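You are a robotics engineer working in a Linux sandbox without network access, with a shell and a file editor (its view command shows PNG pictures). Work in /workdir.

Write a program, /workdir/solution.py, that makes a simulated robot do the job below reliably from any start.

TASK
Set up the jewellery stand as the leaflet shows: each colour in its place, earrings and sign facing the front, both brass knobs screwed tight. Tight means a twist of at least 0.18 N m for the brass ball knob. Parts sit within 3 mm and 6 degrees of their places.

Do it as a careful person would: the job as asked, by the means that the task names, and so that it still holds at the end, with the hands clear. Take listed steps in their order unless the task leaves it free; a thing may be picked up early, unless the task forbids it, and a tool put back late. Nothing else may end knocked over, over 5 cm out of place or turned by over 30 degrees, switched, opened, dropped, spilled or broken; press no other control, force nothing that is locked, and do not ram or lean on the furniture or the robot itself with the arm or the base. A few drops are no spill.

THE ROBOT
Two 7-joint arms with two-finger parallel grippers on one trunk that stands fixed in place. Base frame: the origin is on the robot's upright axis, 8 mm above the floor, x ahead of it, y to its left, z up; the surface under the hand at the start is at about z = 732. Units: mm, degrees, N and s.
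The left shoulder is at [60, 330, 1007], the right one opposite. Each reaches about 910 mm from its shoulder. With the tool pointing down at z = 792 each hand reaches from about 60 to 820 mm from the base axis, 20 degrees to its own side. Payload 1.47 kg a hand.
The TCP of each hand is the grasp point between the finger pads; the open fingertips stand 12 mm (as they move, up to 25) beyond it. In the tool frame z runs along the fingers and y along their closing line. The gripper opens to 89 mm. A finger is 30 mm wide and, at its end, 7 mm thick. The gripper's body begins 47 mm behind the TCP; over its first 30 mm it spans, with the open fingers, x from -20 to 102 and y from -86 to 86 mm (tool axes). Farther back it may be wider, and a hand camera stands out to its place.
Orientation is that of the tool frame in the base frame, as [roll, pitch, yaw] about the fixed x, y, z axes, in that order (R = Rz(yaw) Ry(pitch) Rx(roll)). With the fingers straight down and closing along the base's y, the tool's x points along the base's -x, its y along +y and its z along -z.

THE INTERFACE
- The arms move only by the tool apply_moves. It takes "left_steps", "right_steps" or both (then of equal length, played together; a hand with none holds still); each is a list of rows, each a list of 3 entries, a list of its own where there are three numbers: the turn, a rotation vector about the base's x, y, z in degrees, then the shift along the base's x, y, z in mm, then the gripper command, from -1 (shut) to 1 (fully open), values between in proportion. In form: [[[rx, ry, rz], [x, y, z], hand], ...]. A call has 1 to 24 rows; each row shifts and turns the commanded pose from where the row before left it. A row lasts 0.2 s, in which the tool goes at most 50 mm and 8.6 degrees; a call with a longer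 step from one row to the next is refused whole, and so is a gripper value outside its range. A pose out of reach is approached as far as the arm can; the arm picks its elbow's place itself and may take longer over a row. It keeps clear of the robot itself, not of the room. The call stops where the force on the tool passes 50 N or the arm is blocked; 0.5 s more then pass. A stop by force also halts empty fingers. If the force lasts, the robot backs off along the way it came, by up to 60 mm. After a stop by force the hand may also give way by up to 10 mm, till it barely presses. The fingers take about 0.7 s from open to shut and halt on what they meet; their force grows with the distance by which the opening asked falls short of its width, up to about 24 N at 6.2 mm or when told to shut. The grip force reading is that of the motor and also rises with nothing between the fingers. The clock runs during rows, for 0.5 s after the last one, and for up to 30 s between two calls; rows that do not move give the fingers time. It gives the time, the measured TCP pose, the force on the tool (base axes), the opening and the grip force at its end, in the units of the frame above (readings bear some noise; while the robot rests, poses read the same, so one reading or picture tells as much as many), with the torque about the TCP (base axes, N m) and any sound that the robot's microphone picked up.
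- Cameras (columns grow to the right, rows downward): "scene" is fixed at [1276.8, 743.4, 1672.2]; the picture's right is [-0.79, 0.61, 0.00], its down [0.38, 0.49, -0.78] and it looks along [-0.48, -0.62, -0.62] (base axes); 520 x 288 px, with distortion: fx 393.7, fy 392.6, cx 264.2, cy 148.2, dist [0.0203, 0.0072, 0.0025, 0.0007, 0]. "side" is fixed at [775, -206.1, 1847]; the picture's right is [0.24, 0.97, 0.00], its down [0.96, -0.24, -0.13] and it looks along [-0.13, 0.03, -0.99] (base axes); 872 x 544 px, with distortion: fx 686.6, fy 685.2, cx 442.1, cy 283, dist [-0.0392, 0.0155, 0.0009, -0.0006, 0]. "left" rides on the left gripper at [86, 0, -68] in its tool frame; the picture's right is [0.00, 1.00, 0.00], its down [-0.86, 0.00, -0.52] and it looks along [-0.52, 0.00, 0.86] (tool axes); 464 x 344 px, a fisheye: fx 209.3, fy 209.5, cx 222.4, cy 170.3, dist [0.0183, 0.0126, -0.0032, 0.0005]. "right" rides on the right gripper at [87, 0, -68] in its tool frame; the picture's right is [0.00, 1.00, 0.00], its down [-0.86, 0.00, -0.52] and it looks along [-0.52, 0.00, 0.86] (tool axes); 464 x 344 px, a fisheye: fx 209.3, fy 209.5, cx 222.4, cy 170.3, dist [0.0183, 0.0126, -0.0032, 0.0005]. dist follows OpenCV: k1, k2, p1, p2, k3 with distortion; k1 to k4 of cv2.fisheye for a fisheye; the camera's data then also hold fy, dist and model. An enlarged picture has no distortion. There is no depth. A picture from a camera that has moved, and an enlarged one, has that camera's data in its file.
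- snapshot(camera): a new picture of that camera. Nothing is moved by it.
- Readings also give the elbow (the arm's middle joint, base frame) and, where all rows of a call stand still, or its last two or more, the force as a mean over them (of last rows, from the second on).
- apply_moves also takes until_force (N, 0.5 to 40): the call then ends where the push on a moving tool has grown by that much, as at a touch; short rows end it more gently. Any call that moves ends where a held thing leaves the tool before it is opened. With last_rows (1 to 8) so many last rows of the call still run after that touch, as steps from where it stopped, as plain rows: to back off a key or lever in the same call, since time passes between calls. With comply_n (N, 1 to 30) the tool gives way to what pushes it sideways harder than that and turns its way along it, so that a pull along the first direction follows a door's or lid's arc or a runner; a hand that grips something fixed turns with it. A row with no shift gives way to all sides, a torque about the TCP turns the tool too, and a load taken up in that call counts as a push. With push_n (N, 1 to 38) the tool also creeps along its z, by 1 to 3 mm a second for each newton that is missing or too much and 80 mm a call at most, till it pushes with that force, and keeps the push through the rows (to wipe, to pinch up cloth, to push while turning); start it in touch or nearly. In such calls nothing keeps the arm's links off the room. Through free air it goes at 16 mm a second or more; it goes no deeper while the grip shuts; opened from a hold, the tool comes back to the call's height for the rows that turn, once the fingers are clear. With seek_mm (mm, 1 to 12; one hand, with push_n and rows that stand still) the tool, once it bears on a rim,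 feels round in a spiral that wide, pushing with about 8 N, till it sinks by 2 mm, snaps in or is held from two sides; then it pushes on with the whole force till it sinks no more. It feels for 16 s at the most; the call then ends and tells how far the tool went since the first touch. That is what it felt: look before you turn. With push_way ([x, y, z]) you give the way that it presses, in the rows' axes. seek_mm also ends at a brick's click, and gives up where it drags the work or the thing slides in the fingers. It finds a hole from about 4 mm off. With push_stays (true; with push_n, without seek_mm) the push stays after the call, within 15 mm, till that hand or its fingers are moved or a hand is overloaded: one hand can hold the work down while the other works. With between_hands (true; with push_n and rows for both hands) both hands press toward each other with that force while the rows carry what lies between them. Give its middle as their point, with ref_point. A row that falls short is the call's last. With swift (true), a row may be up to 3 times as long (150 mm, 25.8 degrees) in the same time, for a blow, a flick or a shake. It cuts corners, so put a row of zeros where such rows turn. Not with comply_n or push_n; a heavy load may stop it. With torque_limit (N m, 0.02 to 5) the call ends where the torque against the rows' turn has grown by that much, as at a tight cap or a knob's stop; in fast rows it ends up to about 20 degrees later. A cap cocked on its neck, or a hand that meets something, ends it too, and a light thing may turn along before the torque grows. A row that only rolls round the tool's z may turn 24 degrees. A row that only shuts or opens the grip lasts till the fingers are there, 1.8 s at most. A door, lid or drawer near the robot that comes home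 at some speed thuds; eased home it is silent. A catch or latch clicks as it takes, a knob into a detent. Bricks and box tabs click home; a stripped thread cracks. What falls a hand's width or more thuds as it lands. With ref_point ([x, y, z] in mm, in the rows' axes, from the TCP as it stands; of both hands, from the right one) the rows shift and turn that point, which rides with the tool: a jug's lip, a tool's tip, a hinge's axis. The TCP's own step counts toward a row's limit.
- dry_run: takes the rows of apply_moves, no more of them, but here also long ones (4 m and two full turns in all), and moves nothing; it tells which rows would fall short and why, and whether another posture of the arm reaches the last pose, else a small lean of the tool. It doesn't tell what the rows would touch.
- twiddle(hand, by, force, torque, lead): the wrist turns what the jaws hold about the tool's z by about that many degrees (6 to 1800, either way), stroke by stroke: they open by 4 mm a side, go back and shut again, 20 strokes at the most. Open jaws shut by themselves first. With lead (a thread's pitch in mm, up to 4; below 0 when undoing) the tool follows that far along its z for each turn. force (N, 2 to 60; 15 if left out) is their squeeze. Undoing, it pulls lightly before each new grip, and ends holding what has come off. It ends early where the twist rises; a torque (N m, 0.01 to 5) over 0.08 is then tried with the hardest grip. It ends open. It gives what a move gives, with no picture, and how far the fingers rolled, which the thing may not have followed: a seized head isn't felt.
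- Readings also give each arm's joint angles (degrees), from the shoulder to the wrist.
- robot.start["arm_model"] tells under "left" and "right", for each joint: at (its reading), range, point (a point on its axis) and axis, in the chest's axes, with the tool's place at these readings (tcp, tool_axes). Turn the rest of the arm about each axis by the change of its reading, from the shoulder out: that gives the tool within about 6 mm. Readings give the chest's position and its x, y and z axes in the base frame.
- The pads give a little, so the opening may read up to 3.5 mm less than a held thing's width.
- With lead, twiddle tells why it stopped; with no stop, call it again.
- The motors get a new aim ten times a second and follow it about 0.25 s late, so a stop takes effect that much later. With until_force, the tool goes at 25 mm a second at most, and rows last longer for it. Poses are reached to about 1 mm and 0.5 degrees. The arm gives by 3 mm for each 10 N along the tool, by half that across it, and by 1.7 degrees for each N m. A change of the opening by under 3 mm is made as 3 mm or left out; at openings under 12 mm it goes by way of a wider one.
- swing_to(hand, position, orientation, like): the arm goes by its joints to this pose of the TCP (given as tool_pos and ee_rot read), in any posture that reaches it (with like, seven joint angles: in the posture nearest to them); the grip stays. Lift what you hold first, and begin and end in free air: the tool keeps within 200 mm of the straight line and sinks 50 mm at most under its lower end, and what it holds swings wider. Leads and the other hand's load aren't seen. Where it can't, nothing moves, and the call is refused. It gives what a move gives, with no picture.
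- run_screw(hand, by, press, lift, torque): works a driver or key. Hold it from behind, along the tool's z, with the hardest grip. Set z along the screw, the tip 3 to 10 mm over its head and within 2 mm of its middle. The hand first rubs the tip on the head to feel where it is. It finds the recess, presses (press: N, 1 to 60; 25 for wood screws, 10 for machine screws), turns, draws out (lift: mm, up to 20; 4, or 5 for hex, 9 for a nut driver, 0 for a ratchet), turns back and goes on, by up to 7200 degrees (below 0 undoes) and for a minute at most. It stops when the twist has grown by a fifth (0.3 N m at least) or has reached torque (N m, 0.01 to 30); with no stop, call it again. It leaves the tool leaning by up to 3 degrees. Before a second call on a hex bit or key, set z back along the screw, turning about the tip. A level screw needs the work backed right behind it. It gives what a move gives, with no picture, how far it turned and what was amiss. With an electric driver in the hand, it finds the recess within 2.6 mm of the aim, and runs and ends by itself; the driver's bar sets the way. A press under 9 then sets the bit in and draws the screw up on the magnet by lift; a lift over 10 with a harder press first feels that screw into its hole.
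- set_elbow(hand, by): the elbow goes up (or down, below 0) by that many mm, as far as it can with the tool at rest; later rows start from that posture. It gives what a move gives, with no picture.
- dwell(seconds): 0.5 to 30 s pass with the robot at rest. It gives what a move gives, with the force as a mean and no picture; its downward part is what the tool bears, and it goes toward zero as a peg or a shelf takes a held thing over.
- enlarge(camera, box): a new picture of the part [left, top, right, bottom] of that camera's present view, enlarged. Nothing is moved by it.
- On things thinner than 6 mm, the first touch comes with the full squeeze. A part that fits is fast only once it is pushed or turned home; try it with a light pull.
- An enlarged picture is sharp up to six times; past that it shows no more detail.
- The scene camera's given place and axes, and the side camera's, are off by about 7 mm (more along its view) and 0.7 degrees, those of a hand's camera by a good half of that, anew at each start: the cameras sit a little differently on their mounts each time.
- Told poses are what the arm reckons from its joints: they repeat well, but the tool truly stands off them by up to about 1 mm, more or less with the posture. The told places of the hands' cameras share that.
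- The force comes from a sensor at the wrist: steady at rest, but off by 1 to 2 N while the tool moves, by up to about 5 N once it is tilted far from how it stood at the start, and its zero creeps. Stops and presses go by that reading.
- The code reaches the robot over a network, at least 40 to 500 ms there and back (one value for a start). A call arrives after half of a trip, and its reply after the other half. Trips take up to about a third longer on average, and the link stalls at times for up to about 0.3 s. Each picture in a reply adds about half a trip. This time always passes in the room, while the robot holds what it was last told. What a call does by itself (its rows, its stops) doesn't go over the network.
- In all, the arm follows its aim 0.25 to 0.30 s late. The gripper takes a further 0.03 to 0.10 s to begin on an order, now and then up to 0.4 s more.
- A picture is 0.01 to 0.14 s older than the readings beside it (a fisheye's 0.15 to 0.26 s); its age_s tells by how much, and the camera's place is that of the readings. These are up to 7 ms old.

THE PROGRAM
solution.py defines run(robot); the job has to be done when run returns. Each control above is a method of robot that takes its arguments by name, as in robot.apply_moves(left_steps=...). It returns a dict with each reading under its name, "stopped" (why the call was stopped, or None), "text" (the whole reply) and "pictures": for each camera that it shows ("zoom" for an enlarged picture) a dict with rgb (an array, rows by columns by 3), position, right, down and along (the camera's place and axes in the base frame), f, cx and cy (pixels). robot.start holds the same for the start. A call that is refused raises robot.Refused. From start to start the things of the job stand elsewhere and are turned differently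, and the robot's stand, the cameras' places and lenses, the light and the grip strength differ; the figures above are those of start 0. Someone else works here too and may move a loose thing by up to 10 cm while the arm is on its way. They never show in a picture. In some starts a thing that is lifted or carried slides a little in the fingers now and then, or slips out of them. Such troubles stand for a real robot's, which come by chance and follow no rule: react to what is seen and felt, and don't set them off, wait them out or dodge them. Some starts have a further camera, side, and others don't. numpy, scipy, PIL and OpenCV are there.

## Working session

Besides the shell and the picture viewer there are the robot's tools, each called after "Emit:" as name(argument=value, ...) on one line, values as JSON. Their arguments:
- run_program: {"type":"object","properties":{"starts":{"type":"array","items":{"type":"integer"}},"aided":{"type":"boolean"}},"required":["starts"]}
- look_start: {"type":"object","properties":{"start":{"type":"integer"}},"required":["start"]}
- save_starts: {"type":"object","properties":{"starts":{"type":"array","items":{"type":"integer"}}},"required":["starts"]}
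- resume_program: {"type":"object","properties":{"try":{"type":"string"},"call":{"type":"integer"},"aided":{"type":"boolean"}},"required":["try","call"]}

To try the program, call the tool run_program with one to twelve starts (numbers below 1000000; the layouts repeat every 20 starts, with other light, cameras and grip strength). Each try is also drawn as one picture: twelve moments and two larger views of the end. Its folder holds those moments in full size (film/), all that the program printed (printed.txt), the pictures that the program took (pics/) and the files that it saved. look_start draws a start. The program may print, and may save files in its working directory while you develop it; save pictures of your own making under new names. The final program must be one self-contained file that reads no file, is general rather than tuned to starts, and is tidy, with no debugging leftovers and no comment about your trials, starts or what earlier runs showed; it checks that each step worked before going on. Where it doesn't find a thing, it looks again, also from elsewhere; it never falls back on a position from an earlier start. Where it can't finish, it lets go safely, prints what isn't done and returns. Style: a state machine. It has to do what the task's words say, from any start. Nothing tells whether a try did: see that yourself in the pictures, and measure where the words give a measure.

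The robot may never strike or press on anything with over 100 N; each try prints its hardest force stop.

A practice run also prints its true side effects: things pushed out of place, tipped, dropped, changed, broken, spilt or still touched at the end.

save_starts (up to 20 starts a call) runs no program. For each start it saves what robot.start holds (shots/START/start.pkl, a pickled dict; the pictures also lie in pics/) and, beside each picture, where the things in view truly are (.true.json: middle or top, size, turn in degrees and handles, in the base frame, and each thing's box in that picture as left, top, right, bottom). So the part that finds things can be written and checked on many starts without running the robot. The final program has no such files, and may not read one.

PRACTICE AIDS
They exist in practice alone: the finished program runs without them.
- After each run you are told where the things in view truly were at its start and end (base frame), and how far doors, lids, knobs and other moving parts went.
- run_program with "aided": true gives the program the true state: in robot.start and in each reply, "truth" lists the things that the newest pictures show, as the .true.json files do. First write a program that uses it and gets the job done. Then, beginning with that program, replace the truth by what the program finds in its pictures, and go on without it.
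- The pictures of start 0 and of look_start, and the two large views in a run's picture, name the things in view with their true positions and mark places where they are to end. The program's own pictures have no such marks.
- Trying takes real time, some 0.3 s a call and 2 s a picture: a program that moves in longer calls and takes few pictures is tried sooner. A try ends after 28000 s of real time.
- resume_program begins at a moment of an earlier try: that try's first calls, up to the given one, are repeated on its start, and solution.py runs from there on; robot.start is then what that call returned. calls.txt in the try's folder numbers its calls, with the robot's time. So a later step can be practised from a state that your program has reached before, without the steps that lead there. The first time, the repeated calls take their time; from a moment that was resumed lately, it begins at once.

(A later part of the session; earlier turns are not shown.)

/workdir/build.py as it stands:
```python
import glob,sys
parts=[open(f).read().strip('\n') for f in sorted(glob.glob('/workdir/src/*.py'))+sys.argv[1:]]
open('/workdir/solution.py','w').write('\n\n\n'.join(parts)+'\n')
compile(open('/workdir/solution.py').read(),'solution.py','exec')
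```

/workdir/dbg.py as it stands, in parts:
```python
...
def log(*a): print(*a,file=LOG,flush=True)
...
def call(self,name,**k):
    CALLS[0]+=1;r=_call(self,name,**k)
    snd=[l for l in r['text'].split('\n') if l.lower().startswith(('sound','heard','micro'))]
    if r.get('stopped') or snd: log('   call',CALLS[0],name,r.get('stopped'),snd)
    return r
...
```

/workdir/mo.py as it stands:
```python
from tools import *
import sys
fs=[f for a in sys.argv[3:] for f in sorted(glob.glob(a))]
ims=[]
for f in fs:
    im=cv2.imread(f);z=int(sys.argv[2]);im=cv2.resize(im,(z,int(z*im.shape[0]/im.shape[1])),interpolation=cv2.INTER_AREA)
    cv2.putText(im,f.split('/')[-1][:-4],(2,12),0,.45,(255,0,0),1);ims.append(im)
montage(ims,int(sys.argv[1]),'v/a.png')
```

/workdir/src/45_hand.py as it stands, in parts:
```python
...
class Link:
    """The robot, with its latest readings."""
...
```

```bash
cd /workdir && for s in 42 47 56 51; do echo == $s; grep -E "nudge|verify_(card|sign)|verify_pad0|inspect" runs/033_start$s/log.txt | grep -v "fit " | sed -e "s/[(',)]//g" | cut -c1-130; done
```

```text
== 42
77 verify_card0 False [-1.7  0.3 -1.1] [ 0.4 -4.3 -0.2] top -4.0 [pink 4 blue 1 yell 1] 0s
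84 nudge_card0 right lean 7 from -4.5 balance -0.5 w 9.9 0s
85 verify_card0 False [ 2.7  0.6 -0.7] [0.2 6.  0.2] top 6.0 [pink 6 blue 1 yell 1] 0s
91 nudge_card0 right lean 7 from 6.4 balance -1.5 w 9.9 0s
92 verify_card0 False [-1.1  4.4  5.1] [-13.2   1.9   0.1] top -0.1 [pink 2 blue 1 yell 1] 0s
118 verify_card1 False [-2.5  0.  -1.6] [-0.5 -6.1 -0.1] top -5.9 [pink 2 blue 6 yell 1] 0s
125 nudge_card1 right lean 13 from -5.9 balance -1.0 w 9.9 0s
126 verify_card1 True [ 0.8  0.5 -0.5] [ 0.2  0.2 -0. ] top 0.9 [pink 2 blue 0 yell 1] 0s
145 verify_card2 False [-2.7 -0.6 -0.5] [ 0.1 -6.  -0. ] top -6.0 [pink 2 blue 0 yell 6] 0s
153 nudge_card2 right lean 25 from -5.9 balance -0.6 w 9.9 0s
154 verify_card2 True [ 0.3 -0.6  0.2] [-0.4  0.4  2.2] top 0.5 [pink 2 blue 0 yell 1] 0s
219 verify_pad0 True [-0.1 -0.4  0.5] [-0.3  0.   0.4] top -0.1 [pink 6 blue 0 yell 6] 0s
352 verify_sign0 False [-2.4  0.  -1.3] [-0.1 -5.5 -0. ] top -4.9 [pink 6 blue 0 yell 6] 0s
352 nudge_sign0 SETBACK no hand has room to straighten the black sign
357 nudge_sign0 SETBACK no hand has room to straighten the black sign
361 nudge_sign0 SETBACK no hand has room to straighten the black sign
365 nudge_sign0 SETBACK no hand has room to straighten the black sign
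369 nudge_sign0 SETBACK no hand has room to straighten the black sign
373 nudge_sign0 SETBACK no hand has room to straighten the black sign
377 nudge_sign0 SETBACK no hand has room to straighten the black sign
381 nudge_sign0 SETBACK no hand has room to straighten the black sign
385 nudge_sign0 SETBACK no hand has room to straighten the black sign
389 nudge_sign0 SETBACK no hand has room to straighten the black sign
399 inspect_sign0 3s
403 inspect_sign0 0s
== 47
59 verify_card0 False [-2.8  0.1 -1.2] [ 0.5 -6.   0.1] top -6.1 [pink 6 blue 1 yell 1] 0s
68 nudge_card0 right lean 0 from -6.4 balance -0.0 w 10.4 0s
69 verify_card0 False [1.7 0.5 1. ] [ 0.2  5.3 -0.2] top 4.6 [pink 2 blue 1 yell 1] 0s
75 nudge_card0 right lean 0 from 4.7 balance -1.3 w 10.4 0s
76 verify_card0 False [-2.5 -0.9 -1.1] [ 0.1 -6.2 -0.2] top -5.9 [pink 6 blue 1 yell 1] 0s
82 nudge_card0 right lean 0 from -5.9 balance -0.7 w 10.4 0s
83 verify_card0 True [ 0.9 -0.6 -1.1] [0.3 0.3 0.1] top 1.1 [pink 0 blue 1 yell 1] 0s
103 verify_card1 False [-2.6  0.1 -1.1] [-0.2 -6.2  0.1] top -6.0 [pink 0 blue 6 yell 1] 0s
111 nudge_card1 right lean 13 from -6.2 balance 0.0 w 10.4 0s
112 verify_card1 True [ 0.8  0.3 -1.1] [ 0.2 -0.  -0.1] top 0.8 [pink 0 blue 0 yell 1] 0s
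132 verify_card2 False [-2.5  0.7 -1. ] [ 0.6 -5.9  0.1] top -5.8 [pink 0 blue 0 yell 6] 0s
139 nudge_card2 left lean 0 from -5.9 balance 0.3 w 10.0 0s
140 verify_card2 True [ 1.1 -1.   1.6] [0.7 0.7 0. ] top 1.5 [pink 0 blue 0 yell 1] 0s
160 verify_pad0 True [-0.1 -0.4  0.9] [ 0.1 -0.7  0. ] top -0.2 [pink 0 blue 0 yell 0] 0s
217 verify_sign0 False [-2.8  0.2 -1.4] [ 0.  -4.5 -0.2] top -4.8 [pink 0 blue 0 yell 0] 0s
224 nudge_sign0 left lean 19 from -4.7 balance -0.2 w 10.4 0s
225 verify_sign0 True [ 0.1 -0.  -0. ] [-0.7  0.9  0.2] top 0.5 [pink 0 blue 0 yell 0] 0s
230 inspect_sign0 3s
230 inspect_sign0 0s
== 56
59 verify_card0 False [-2.5 -0.5 -0.7] [-0.3 -6.1  0.1] top -5.9 [pink 6 blue 1 yell 1] 0s
68 nudge_card0 right lean 0 from -7.0 balance 0.0 w 9.2 0s
69 verify_card0 True [ 0.7 -0.5 -1.5] [0.4 0.  0.4] top 0.8 [pink 1 blue 1 yell 1] 0s
89 verify_card1 False [-0.2  3.6  4.7] [-12.2  -1.    0.6] top -0.7 [pink 0 blue 1 yell 1] 0s
112 verify_card2 False [ 2.7 -0.2 -0. ] [ 1.   5.9 -0.2] top 6.0 [pink 0 blue 1 yell 6] 0s
119 nudge_card2 left lean 0 from 6.2 balance 0.9 w 10.0 0s
120 verify_card2 False [ 2.9 -0.2 -1.1] [ 0.2  6.2 -0.1] top 6.4 [pink 0 blue 1 yell 6] 0s
126 nudge_card2 left lean 0 from 6.5 balance -0.2 w 10.0 0s
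127 verify_card2 True [-1.5 -0.  -1.2] [0.2 0.9 2.4] top -1.0 [pink 0 blue 1 yell 2] 0s
146 verify_pad0 True [ 0.2 -0.6  1.2] [ 0.1 -0.7 -0. ] top 0.1 [pink 0 blue 6 yell 6] 0s
203 verify_sign0 True [-1.2 -0.2 -2.1] [-0.1  0.1 -0.1] top -1.1 [pink 0 blue 6 yell 6] 0s
208 inspect_sign0 3s
208 inspect_sign0 0s
== 51
60 verify_card2 True [-0.7  0.1 -1.6] [ 0.1 -0.1 -0.1] top -0.8 [pink 1 blue 1 yell 0] 0s
82 verify_card1 False [ 2.7  0.8 -1.8] [0.9 6.1 0.2] top 6.1 [pink 1 blue 6 yell 6] 0s
90 nudge_card1 right lean 0 from 6.5 balance -0.7 w 10.0 0s
91 verify_card1 False [ 2.7  0.1 -0.8] [ 0.2  5.8 -0.2] top 6.0 [pink 1 blue 6 yell 6] 0s
97 nudge_card1 right lean 0 from 5.8 balance -1.7 w 10.0 0s
98 verify_card1 True [-0.3  0.3 -0. ] [-0.2  0.4  2. ] top -0.1 [pink 1 blue 3 yell 6] 0s
119 verify_card0 False [ 2.5 -0.  -1.6] [-0.1  6.   0.1] top 5.9 [pink 6 blue 3 yell 6] 0s
127 nudge_card0 right lean 0 from 6.2 balance -0.5 w 10.0 0s
128 verify_card0 False [ 2.1  0.  -0.6] [-0.3  7.  -0. ] top 6.0 [pink 4 blue 3 yell 6] 0s
134 nudge_card0 right lean 0 from 6.0 balance -1.7 w 10.0 0s
135 verify_card0 False [-2.  -1.   0.6] [ 0.3 -7.  -0.6] top -5.9 [pink 3 blue 3 yell 6] 0s
141 nudge_card0 right lean 0 from -6.1 balance -1.1 w 10.0 0s
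142 verify_card0 False [ 2.6 -0.6 -0.7] [ 0.   5.9 -0.3] top 5.9 [pink 6 blue 3 yell 6] 0s
148 nudge_card0 right lean 0 from 5.9 balance -1.8 w 10.0 0s
149 verify_card0 False [-2.  -1.   0.5] [ 0.7 -6.9 -0.4] top -5.8 [pink 3 blue 3 yell 6] 0s
155 nudge_card0 right lean 0 from -6.1 balance -1.1 w 10.0 0s
156 verify_card0 False [ 2.6 -0.8 -0.6] [ 0.2  5.9 -0.3] top 5.9 [pink 6 blue 3 yell 6] 0s
162 nudge_card0 right lean 0 from 6.3 balance -1.5 w 10.0 0s
163 verify_card0 False [-1.5 -0.7  0.3] [ 0.2 -6.7 -0.2] top -5.2 [pink 2 blue 3 yell 6] 0s
169 nudge_card0 right lean 0 from -5.5 balance -1.0 w 10.0 0s
170 verify_card0 False [ 2.6 -0.7 -0.6] [ 0.2  5.8 -0.3] top 5.9 [pink 6 blue 3 yell 6] 0s
176 nudge_card0 right lean 0 from 6.0 balance -1.9 w 10.0 0s
177 verify_card0 False [-2.9 -0.6  0. ] [-0.1 -6.2  0.3] top -6.3 [pink 6 blue 3 yell 6] 0s
183 nudge_card0 right lean 0 from -6.3 balance -1.0 w 10.0 0s
184 verify_card0 True [ 0.8 -0.4 -1.3] [-0.1  0.  -0.2] top 0.8 [pink 0 blue 3 yell 6] 0s
243 verify_pad0 True [ 0.3 -0.   0.9] [ 0.  -0.5 90. ] top 0.2 [pink 0 blue 0 yell 6] 0s
264 verify_sign0 False [ 2.2  0.7 -0.7] [1.5 6.1 0.4] top 4.9 [pink 0 blue 0 yell 6] 0s
273 nudge_sign0 right lean 0 from 4.6 balance 0.2 w 9.2 0s
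274 verify_sign0 True [-0.5 -1.1  0.2] [-1.1 -0.1 -0.3] top -0.5 [pink 0 blue 0 yell 6] 0s
279 inspect_sign0 2s
279 inspect_sign0 0s
```

```bash
cd /workdir && grep -n "card0" runs/033_start51/log.txt | head -8; ls runs/033_start51/j01[1-3]*; cat > x.py <<'EOF'
ONLY=('card','sign','pad')
RESUME=('033_start51',119)
N=[0]
def tr(link): return ' '.join('%s %d %s %d|'%(t['name'][:2],t['tilt'],t['centre'],t.get('yaw',t.get('turn',0))) for t in link.readings['truth'] if 'card' in t['name'])
_c2=Link.call
def c2(self,name,**k):
    r=_c2(self,name,**k);log('      ',CALLS[0],name[:5],r.get('time'),tr(self));return r
Link.call=c2
def STOP(job,name):
    if name=='verify':
        N[0]+=1
        if N[0]==1: log([t for t in job.hand.link.readings['truth'] if 'card' in t['name']])
        for _ in range(10): job.hand.link.call('dwell',seconds=.5)
    return N[0]>3
EOF
python3 build.py dbg.py x.py
```

```text
28:103 locate_card0 pink card [713.8 289.  780.4] tilt 1 [ 0.3 -0.2  0. ] 1s
29:103 plan_card0 left cost 2.2  goal lean 7/7 tilt 0 18 18 0s
30:110 grasp_card0 2.4 24.6 [-0.1  0.3  0. ] 0s
34:116 seat_card0 RELEASE [ 0.7 -0.4 -1.7  0.2 -0.  -0.2] [0.  0.3 5.3] 0s
36:119 verify_card0 False [ 2.5 -0.  -1.6] [-0.1  6.   0.1] top 5.9 [('pink', 6), ('blue', 3), ('yell', 6)] 0s
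38:127 nudge_card0 right lean 0 from 6.2 balance -0.5 w 10.0 0s
40:128 verify_card0 False [ 2.1  0.  -0.6] [-0.3  7.  -0. ] top 6.0 [('pink', 4), ('blue', 3), ('yell', 6)] 0s
42:134 nudge_card0 right lean 0 from 6.0 balance -1.7 w 10.0 0s
runs/033_start51/j0110.pkl
runs/033_start51/j0112.pkl
runs/033_start51/j0114.pkl
runs/033_start51/j0116.pkl
runs/033_start51/j0118.pkl
runs/033_start51/j0119.pkl
runs/033_start51/j0127.pkl
runs/033_start51/j0128.pkl
runs/033_start51/j0134.pkl
runs/033_start51/j0135.pkl
```

Emit:
resume_program(try="033_start51", call=119, aided=true)

```text
start 51: the program ran to its end; ended at 381 s after 69 calls; force stops 0; side effects: none; picture: runs/034_start51/film.png
truly, at the start (base frame, mm): cream display plinth middle [641.0, -117.0, 756.0], turned -106.0 degrees; square brass post middle [488.0, -549.0, 803.0], turned 67.0 degrees; square brass post middle [512.0, -494.0, 803.0], turned 67.0 degrees; walnut bridge middle [652.0, -495.0, 774.0], turned 67.0 degrees; grey ring cone middle [431.0, -443.0, 754.0], turned 55.0 degrees; wide gold ring middle [740.0, 142.0, 764.0], turned 75.0 degrees; pink earring card middle [714.0, 290.0, 781.0], turned 75.0 degrees; green brooch pad middle [819.0, 186.0, 772.0], turned 48.0 degrees; grey ring cone middle [414.0, -500.0, 754.0], turned 9.0 degrees; wide red ring middle [754.0, 193.0, 764.0], turned 75.0 degrees; blue earring card middle [669.0, 120.0, 781.0], turned 75.0 degrees; purple brooch pad middle [846.0, 252.0, 772.0], turned 75.0 degrees; grey ring cone middle [515.0, -282.0, 754.0], turned -133.0 degrees; wide teal ring middle [727.0, 92.0, 764.0], turned 75.0 degrees; yellow earring card middle [692.0, 205.0, 781.0], turned 75.0 degrees; orange brooch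 pad middle [802.0, 88.0, 772.0], turned 75.0 degrees
truly, at the end (base frame, mm): cream display plinth middle [641.0, -117.0, 756.0], turned -106.0 degrees; square brass post middle [488.0, -549.0, 803.0], turned 67.0 degrees; square brass post middle [512.0, -494.0, 803.0], turned 67.0 degrees; walnut bridge middle [652.0, -495.0, 774.0], turned 67.0 degrees; grey ring cone middle [431.0, -443.0, 754.0], turned 55.0 degrees; wide gold ring middle [740.0, 142.0, 764.0], turned 75.0 degrees; pink earring card middle [661.0, -44.0, 787.0], turned -106.0 degrees; green brooch pad middle [819.0, 186.0, 772.0], turned 48.0 degrees; grey ring cone middle [414.0, -500.0, 754.0], turned 9.0 degrees; wide red ring middle [754.0, 193.0, 764.0], turned 75.0 degrees; blue earring card middle [643.0, -118.0, 787.0], turned -106.0 degrees; purple brooch pad middle [846.0, 252.0, 772.0], turned 75.0 degrees; grey ring cone middle [515.0, -282.0, 754.0], turned -133.0 degrees; wide teal ring middle [727.0, 92.0, 764.0], turned 75.0 degrees; yellow earring card middle [618.0, -189.0, 787.0], turned -106.0 degrees; orange brooch pad middle [802.0, 88.0, 772.0], turned 75.0 degrees
real 82 s, cpu 3 s
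```

```bash
cd /workdir && grep -v "fit " runs/034_start51/log.txt | sed -e 's/\.0//g' -e 's/[][,]//g' | cut -c1-900
```

```text
       120 apply 288.8 pi 6 661 -44 787 -106| bl 3 643 -118 787 -106| ye 6 618 -189 787 -106|
       121 apply 289.9 pi 6 661 -44 787 -106| bl 3 643 -118 787 -106| ye 6 618 -189 787 -106|
       122 apply 295.3 pi 6 661 -44 787 -106| bl 3 643 -118 787 -106| ye 6 618 -189 787 -106|
       123 enlar None pi 6 661 -44 787 -106| bl 3 643 -118 787 -106| ye 6 618 -189 787 -106|
       124 apply 298.3 pi 6 661 -44 787 -106| bl 3 643 -118 787 -106| ye 6 618 -189 787 -106|
       125 apply 301.1 pi 0 664 -45 787 -106| bl 3 643 -118 787 -106| ye 6 618 -189 787 -106|
       126 apply 302.2 pi 4 661 -44 787 -106| bl 3 643 -118 787 -106| ye 6 618 -189 787 -106|
       127 apply 304.4 pi 6 661 -44 787 -106| bl 3 643 -118 787 -106| ye 6 618 -189 787 -106|
127 nudge_card0 right lean 0 from 5.9 balance 0.3 w 10 1s
{'name': 'pink earring card' 'centre': 661 -44 787 'size': 50 9 64 'yaw': -106 'tilt': 6 'foot_top_z': 754 819} {'name': 'blue earring card' 'centre': 643 -118 787 'size': 50 9 64 'yaw': -106 'tilt': 3 'foot_top_z': 755 820} {'name': 'yellow earring card' 'centre': 618 -189 787 'size': 50 9 64 'yaw': -106 'tilt': 6 'foot_top_z': 754 819}
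       128 dwell 305.5 pi 6 661 -44 787 -106| bl 3 643 -118 787 -106| ye 6 618 -189 787 -106|
       129 dwell 306.6 pi 6 661 -44 787 -106| bl 3 643 -118 787 -106| ye 6 618 -189 787 -106|
       130 dwell 307.6 pi 6 661 -44 787 -106| bl 3 643 -118 787 -106| ye 6 618 -189 787 -106|
       131 dwell 308.7 pi 6 661 -44 787 -106| bl 3 643 -118 787 -106| ye 6 618 -189 787 -106|
       132 dwell 309.8 pi 6 661 -44 787 -106| bl 3 643 -118 787 -106| ye 6 618 -189 787 -106|
       133 dwell 310.8 pi 6 661 -44 787 -106| bl 3 643 -118 787 -106| ye 6 618 -189 787 -106|
       134 dwell 311.9 pi 6 661 -44 787 -106| bl 3 643 -118 787 -106| ye 6 618 -189 787 -106|
       135 dwell 313 pi 6 661 -44 787 -106| bl 3 643 -118 787 -106| ye 6 618 -189 787 -106|
       136 dwell 314.1 pi 6 661 -44 787 -106| bl 3 643 -118 787 -106| ye 6 618 -189 787 -106|
       137 dwell 315.1 pi 6 661 -44 787 -106| bl 3 643 -118 787 -106| ye 6 618 -189 787 -106|
       138 enlar None pi 6 661 -44 787 -106| bl 3 643 -118 787 -106| ye 6 618 -189 787 -106|
138 verify_card0 False  2.7 -0.9 -0.9 -0.1  5.8 -0.1 top 6 ('pink' 6) ('blue' 3) ('yell' 6) 0s
       139 apply 317.1 pi 6 661 -44 787 -106| bl 3 643 -118 787 -106| ye 6 618 -189 787 -106|
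       140 enlar None pi 6 661 -44 787 -106| bl 3 643 -118 787 -106| ye 6 618 -189 787 -106|
       141 apply 320.1 pi 6 661 -44 787 -106| bl 3 643 -118 787 -106| ye 6 618 -189 787 -106|
       142 apply 323.1 pi 1 664 -45 787 -106| bl 3 643 -118 787 -106| ye 6 618 -189 787 -106|
       143 apply 324.5 pi 4 662 -44 787 -106| bl 3 643 -118 787 -106| ye 6 618 -189 787 -106|
       144 apply 326.6 pi 6 661 -44 787 -106| bl 3 643 -118 787 -106| ye 6 618 -189 787 -106|
144 nudge_card0 right lean 0 from 6.2 balance -0.2 w 10 0s
       145 dwell 327.7 pi 6 661 -44 787 -106| bl 3 643 -118 787 -106| ye 6 618 -189 787 -106|
       146 dwell 328.8 pi 6 661 -44 787 -106| bl 3 643 -118 787 -106| ye 6 618 -189 787 -106|
       147 dwell 329.9 pi 6 661 -44 787 -106| bl 3 643 -118 787 -106| ye 6 618 -189 787 -106|
       148 dwell 330.9 pi 6 661 -44 787 -106| bl 3 643 -118 787 -106| ye 6 618 -189 787 -106|
       149 dwell 332 pi 6 661 -44 787 -106| bl 3 643 -118 787 -106| ye 6 618 -189 787 -106|
       150 dwell 333 pi 6 661 -44 787 -106| bl 3 643 -118 787 -106| ye 6 618 -189 787 -106|
       151 dwell 334.1 pi 6 661 -44 787 -106| bl 3 643 -118 787 -106| ye 6 618 -189 787 -106|
       152 dwell 335.1 pi 6 661 -44 787 -106| bl 3 643 -118 787 -106| ye 6 618 -189 787 -106|
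       153 dwell 336.2 pi 6 661 -44 787 -106| bl 3 643 -118 787 -106| ye 6 618 -189 787 -106|
       154 dwell 337.2 pi 6 661 -44 787 -106| bl 3 643 -118 787 -106| ye 6 618 -189 787 -106|
       155 enlar None pi 6 661 -44 787 -106| bl 3 643 -118 787 -106| ye 6 618 -189 787 -106|
155 verify_card0 False  2.7 -0.6 -1.5 -0.1  5.9 -0.1 top 6 ('pink' 6) ('blue' 3) ('yell' 6) 0s
       156 apply 339.2 pi 6 661 -44 787 -106| bl 3 643 -118 787 -106| ye 6 618 -189 787 -106|
       157 enlar None pi 6 661 -44 787 -106| bl 3 643 -118 787 -106| ye 6 618 -189 787 -106|
       158 apply 342.2 pi 6 661 -44 787 -106| bl 3 643 -118 787 -106| ye 6 618 -189 787 -106|
       159 apply 345.4 pi 2 664 -45 787 -106| bl 3 643 -118 787 -106| ye 6 618 -189 787 -106|
       160 apply 346.8 pi 2 664 -45 787 -106| bl 3 643 -118 787 -106| ye 6 618 -189 787 -106|
       161 apply 348.9 pi 2 664 -45 787 -106| bl 3 643 -118 787 -106| ye 6 618 -189 787 -106|
161 nudge_card0 right lean 0 from 6.1 balance -1.1 w 10 0s
       162 dwell 350 pi 2 664 -45 787 -106| bl 3 643 -118 787 -106| ye 6 618 -189 787 -106|
       163 dwell 351.1 pi 2 664 -45 787 -106| bl 3 643 -118 787 -106| ye 6 618 -189 787 -106|
       164 dwell 352.1 pi 2 664 -45 787 -106| bl 3 643 -118 787 -106| ye 6 618 -189 787 -106|
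       165 dwell 353.2 pi 2 664 -45 787 -106| bl 3 643 -118 787 -106| ye 6 618 -189 787 -106|
       166 dwell 354.2 pi 2 664 -45 787 -106| bl 3 643 -118 787 -106| ye 6 618 -189 787 -106|
       167 dwell 355.3 pi 2 664 -45 787 -106| bl 3 643 -118 787 -106| ye 6 618 -189 787 -106|
       168 dwell 356.4 pi 2 664 -45 787 -106| bl 3 643 -118 787 -106| ye 6 618 -189 787 -106|
       169 dwell 357.4 pi 2 664 -45 787 -106| bl 3 643 -118 787 -106| ye 6 618 -189 787 -106|
       170 dwell 358.5 pi 2 664 -45 787 -106| bl 3 643 -118 787 -106| ye 6 618 -189 787 -106|
       171 dwell 359.5 pi 2 664 -45 787 -106| bl 3 643 -118 787 -106| ye 6 618 -189 787 -106|
       172 enlar None pi 2 664 -45 787 -106| bl 3 643 -118 787 -106| ye 6 618 -189 787 -106|
172 verify_card0 False -1.3 -0.7  0.3  0.9 -6.2 -0.3 top -4.7 ('pink' 2) ('blue' 3) ('yell' 6) 0s
       173 apply 361.5 pi 2 664 -45 787 -106| bl 3 643 -118 787 -106| ye 6 618 -189 787 -106|
       174 enlar None pi 2 664 -45 787 -106| bl 3 643 -118 787 -106| ye 6 618 -189 787 -106|
       175 apply 364.5 pi 2 664 -45 787 -106| bl 3 643 -118 787 -106| ye 6 618 -189 787 -106|
       176 apply 367.3 pi 6 661 -44 787 -106| bl 3 643 -118 787 -106| ye 6 618 -189 787 -106|
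       177 apply 368.4 pi 4 662 -44 787 -106| bl 3 643 -118 787 -106| ye 6 618 -189 787 -106|
       178 apply 370.6 pi 6 661 -44 787 -106| bl 3 643 -118 787 -106| ye 6 618 -189 787 -106|
178 nudge_card0 right lean 0 from -5 balance -0 w 10 0s
       179 dwell 371.7 pi 6 661 -44 787 -106| bl 3 643 -118 787 -106| ye 6 618 -189 787 -106|
       180 dwell 372.8 pi 6 661 -44 787 -106| bl 3 643 -118 787 -106| ye 6 618 -189 787 -106|
       181 dwell 373.8 pi 6 661 -44 787 -106| bl 3 643 -118 787 -106| ye 6 618 -189 787 -106|
       182 dwell 374.9 pi 6 661 -44 787 -106| bl 3 643 -118 787 -106| ye 6 618 -189 787 -106|
       183 dwell 375.9 pi 6 661 -44 787 -106| bl 3 643 -118 787 -106| ye 6 618 -189 787 -106|
       184 dwell 377 pi 6 661 -44 787 -106| bl 3 643 -118 787 -106| ye 6 618 -189 787 -106|
       185 dwell 378.1 pi 6 661 -44 787 -106| bl 3 643 -118 787 -106| ye 6 618 -189 787 -106|
       186 dwell 379.1 pi 6 661 -44 787 -106| bl 3 643 -118 787 -106| ye 6 618 -189 787 -106|
       187 dwell 380.2 pi 6 661 -44 787 -106| bl 3 643 -118 787 -106| ye 6 618 -189 787 -106|
       188 dwell 381.2 pi 6 661 -44 787 -106| bl 3 643 -118 787 -106| ye 6 618 -189 787 -106|
```

```bash
cd /workdir && python3 mo.py 3 600 runs/034_start51/o0172*.png runs/033_start51/o0098*.png runs/033_start42/o0092*.png
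```

```text
(no output)
```

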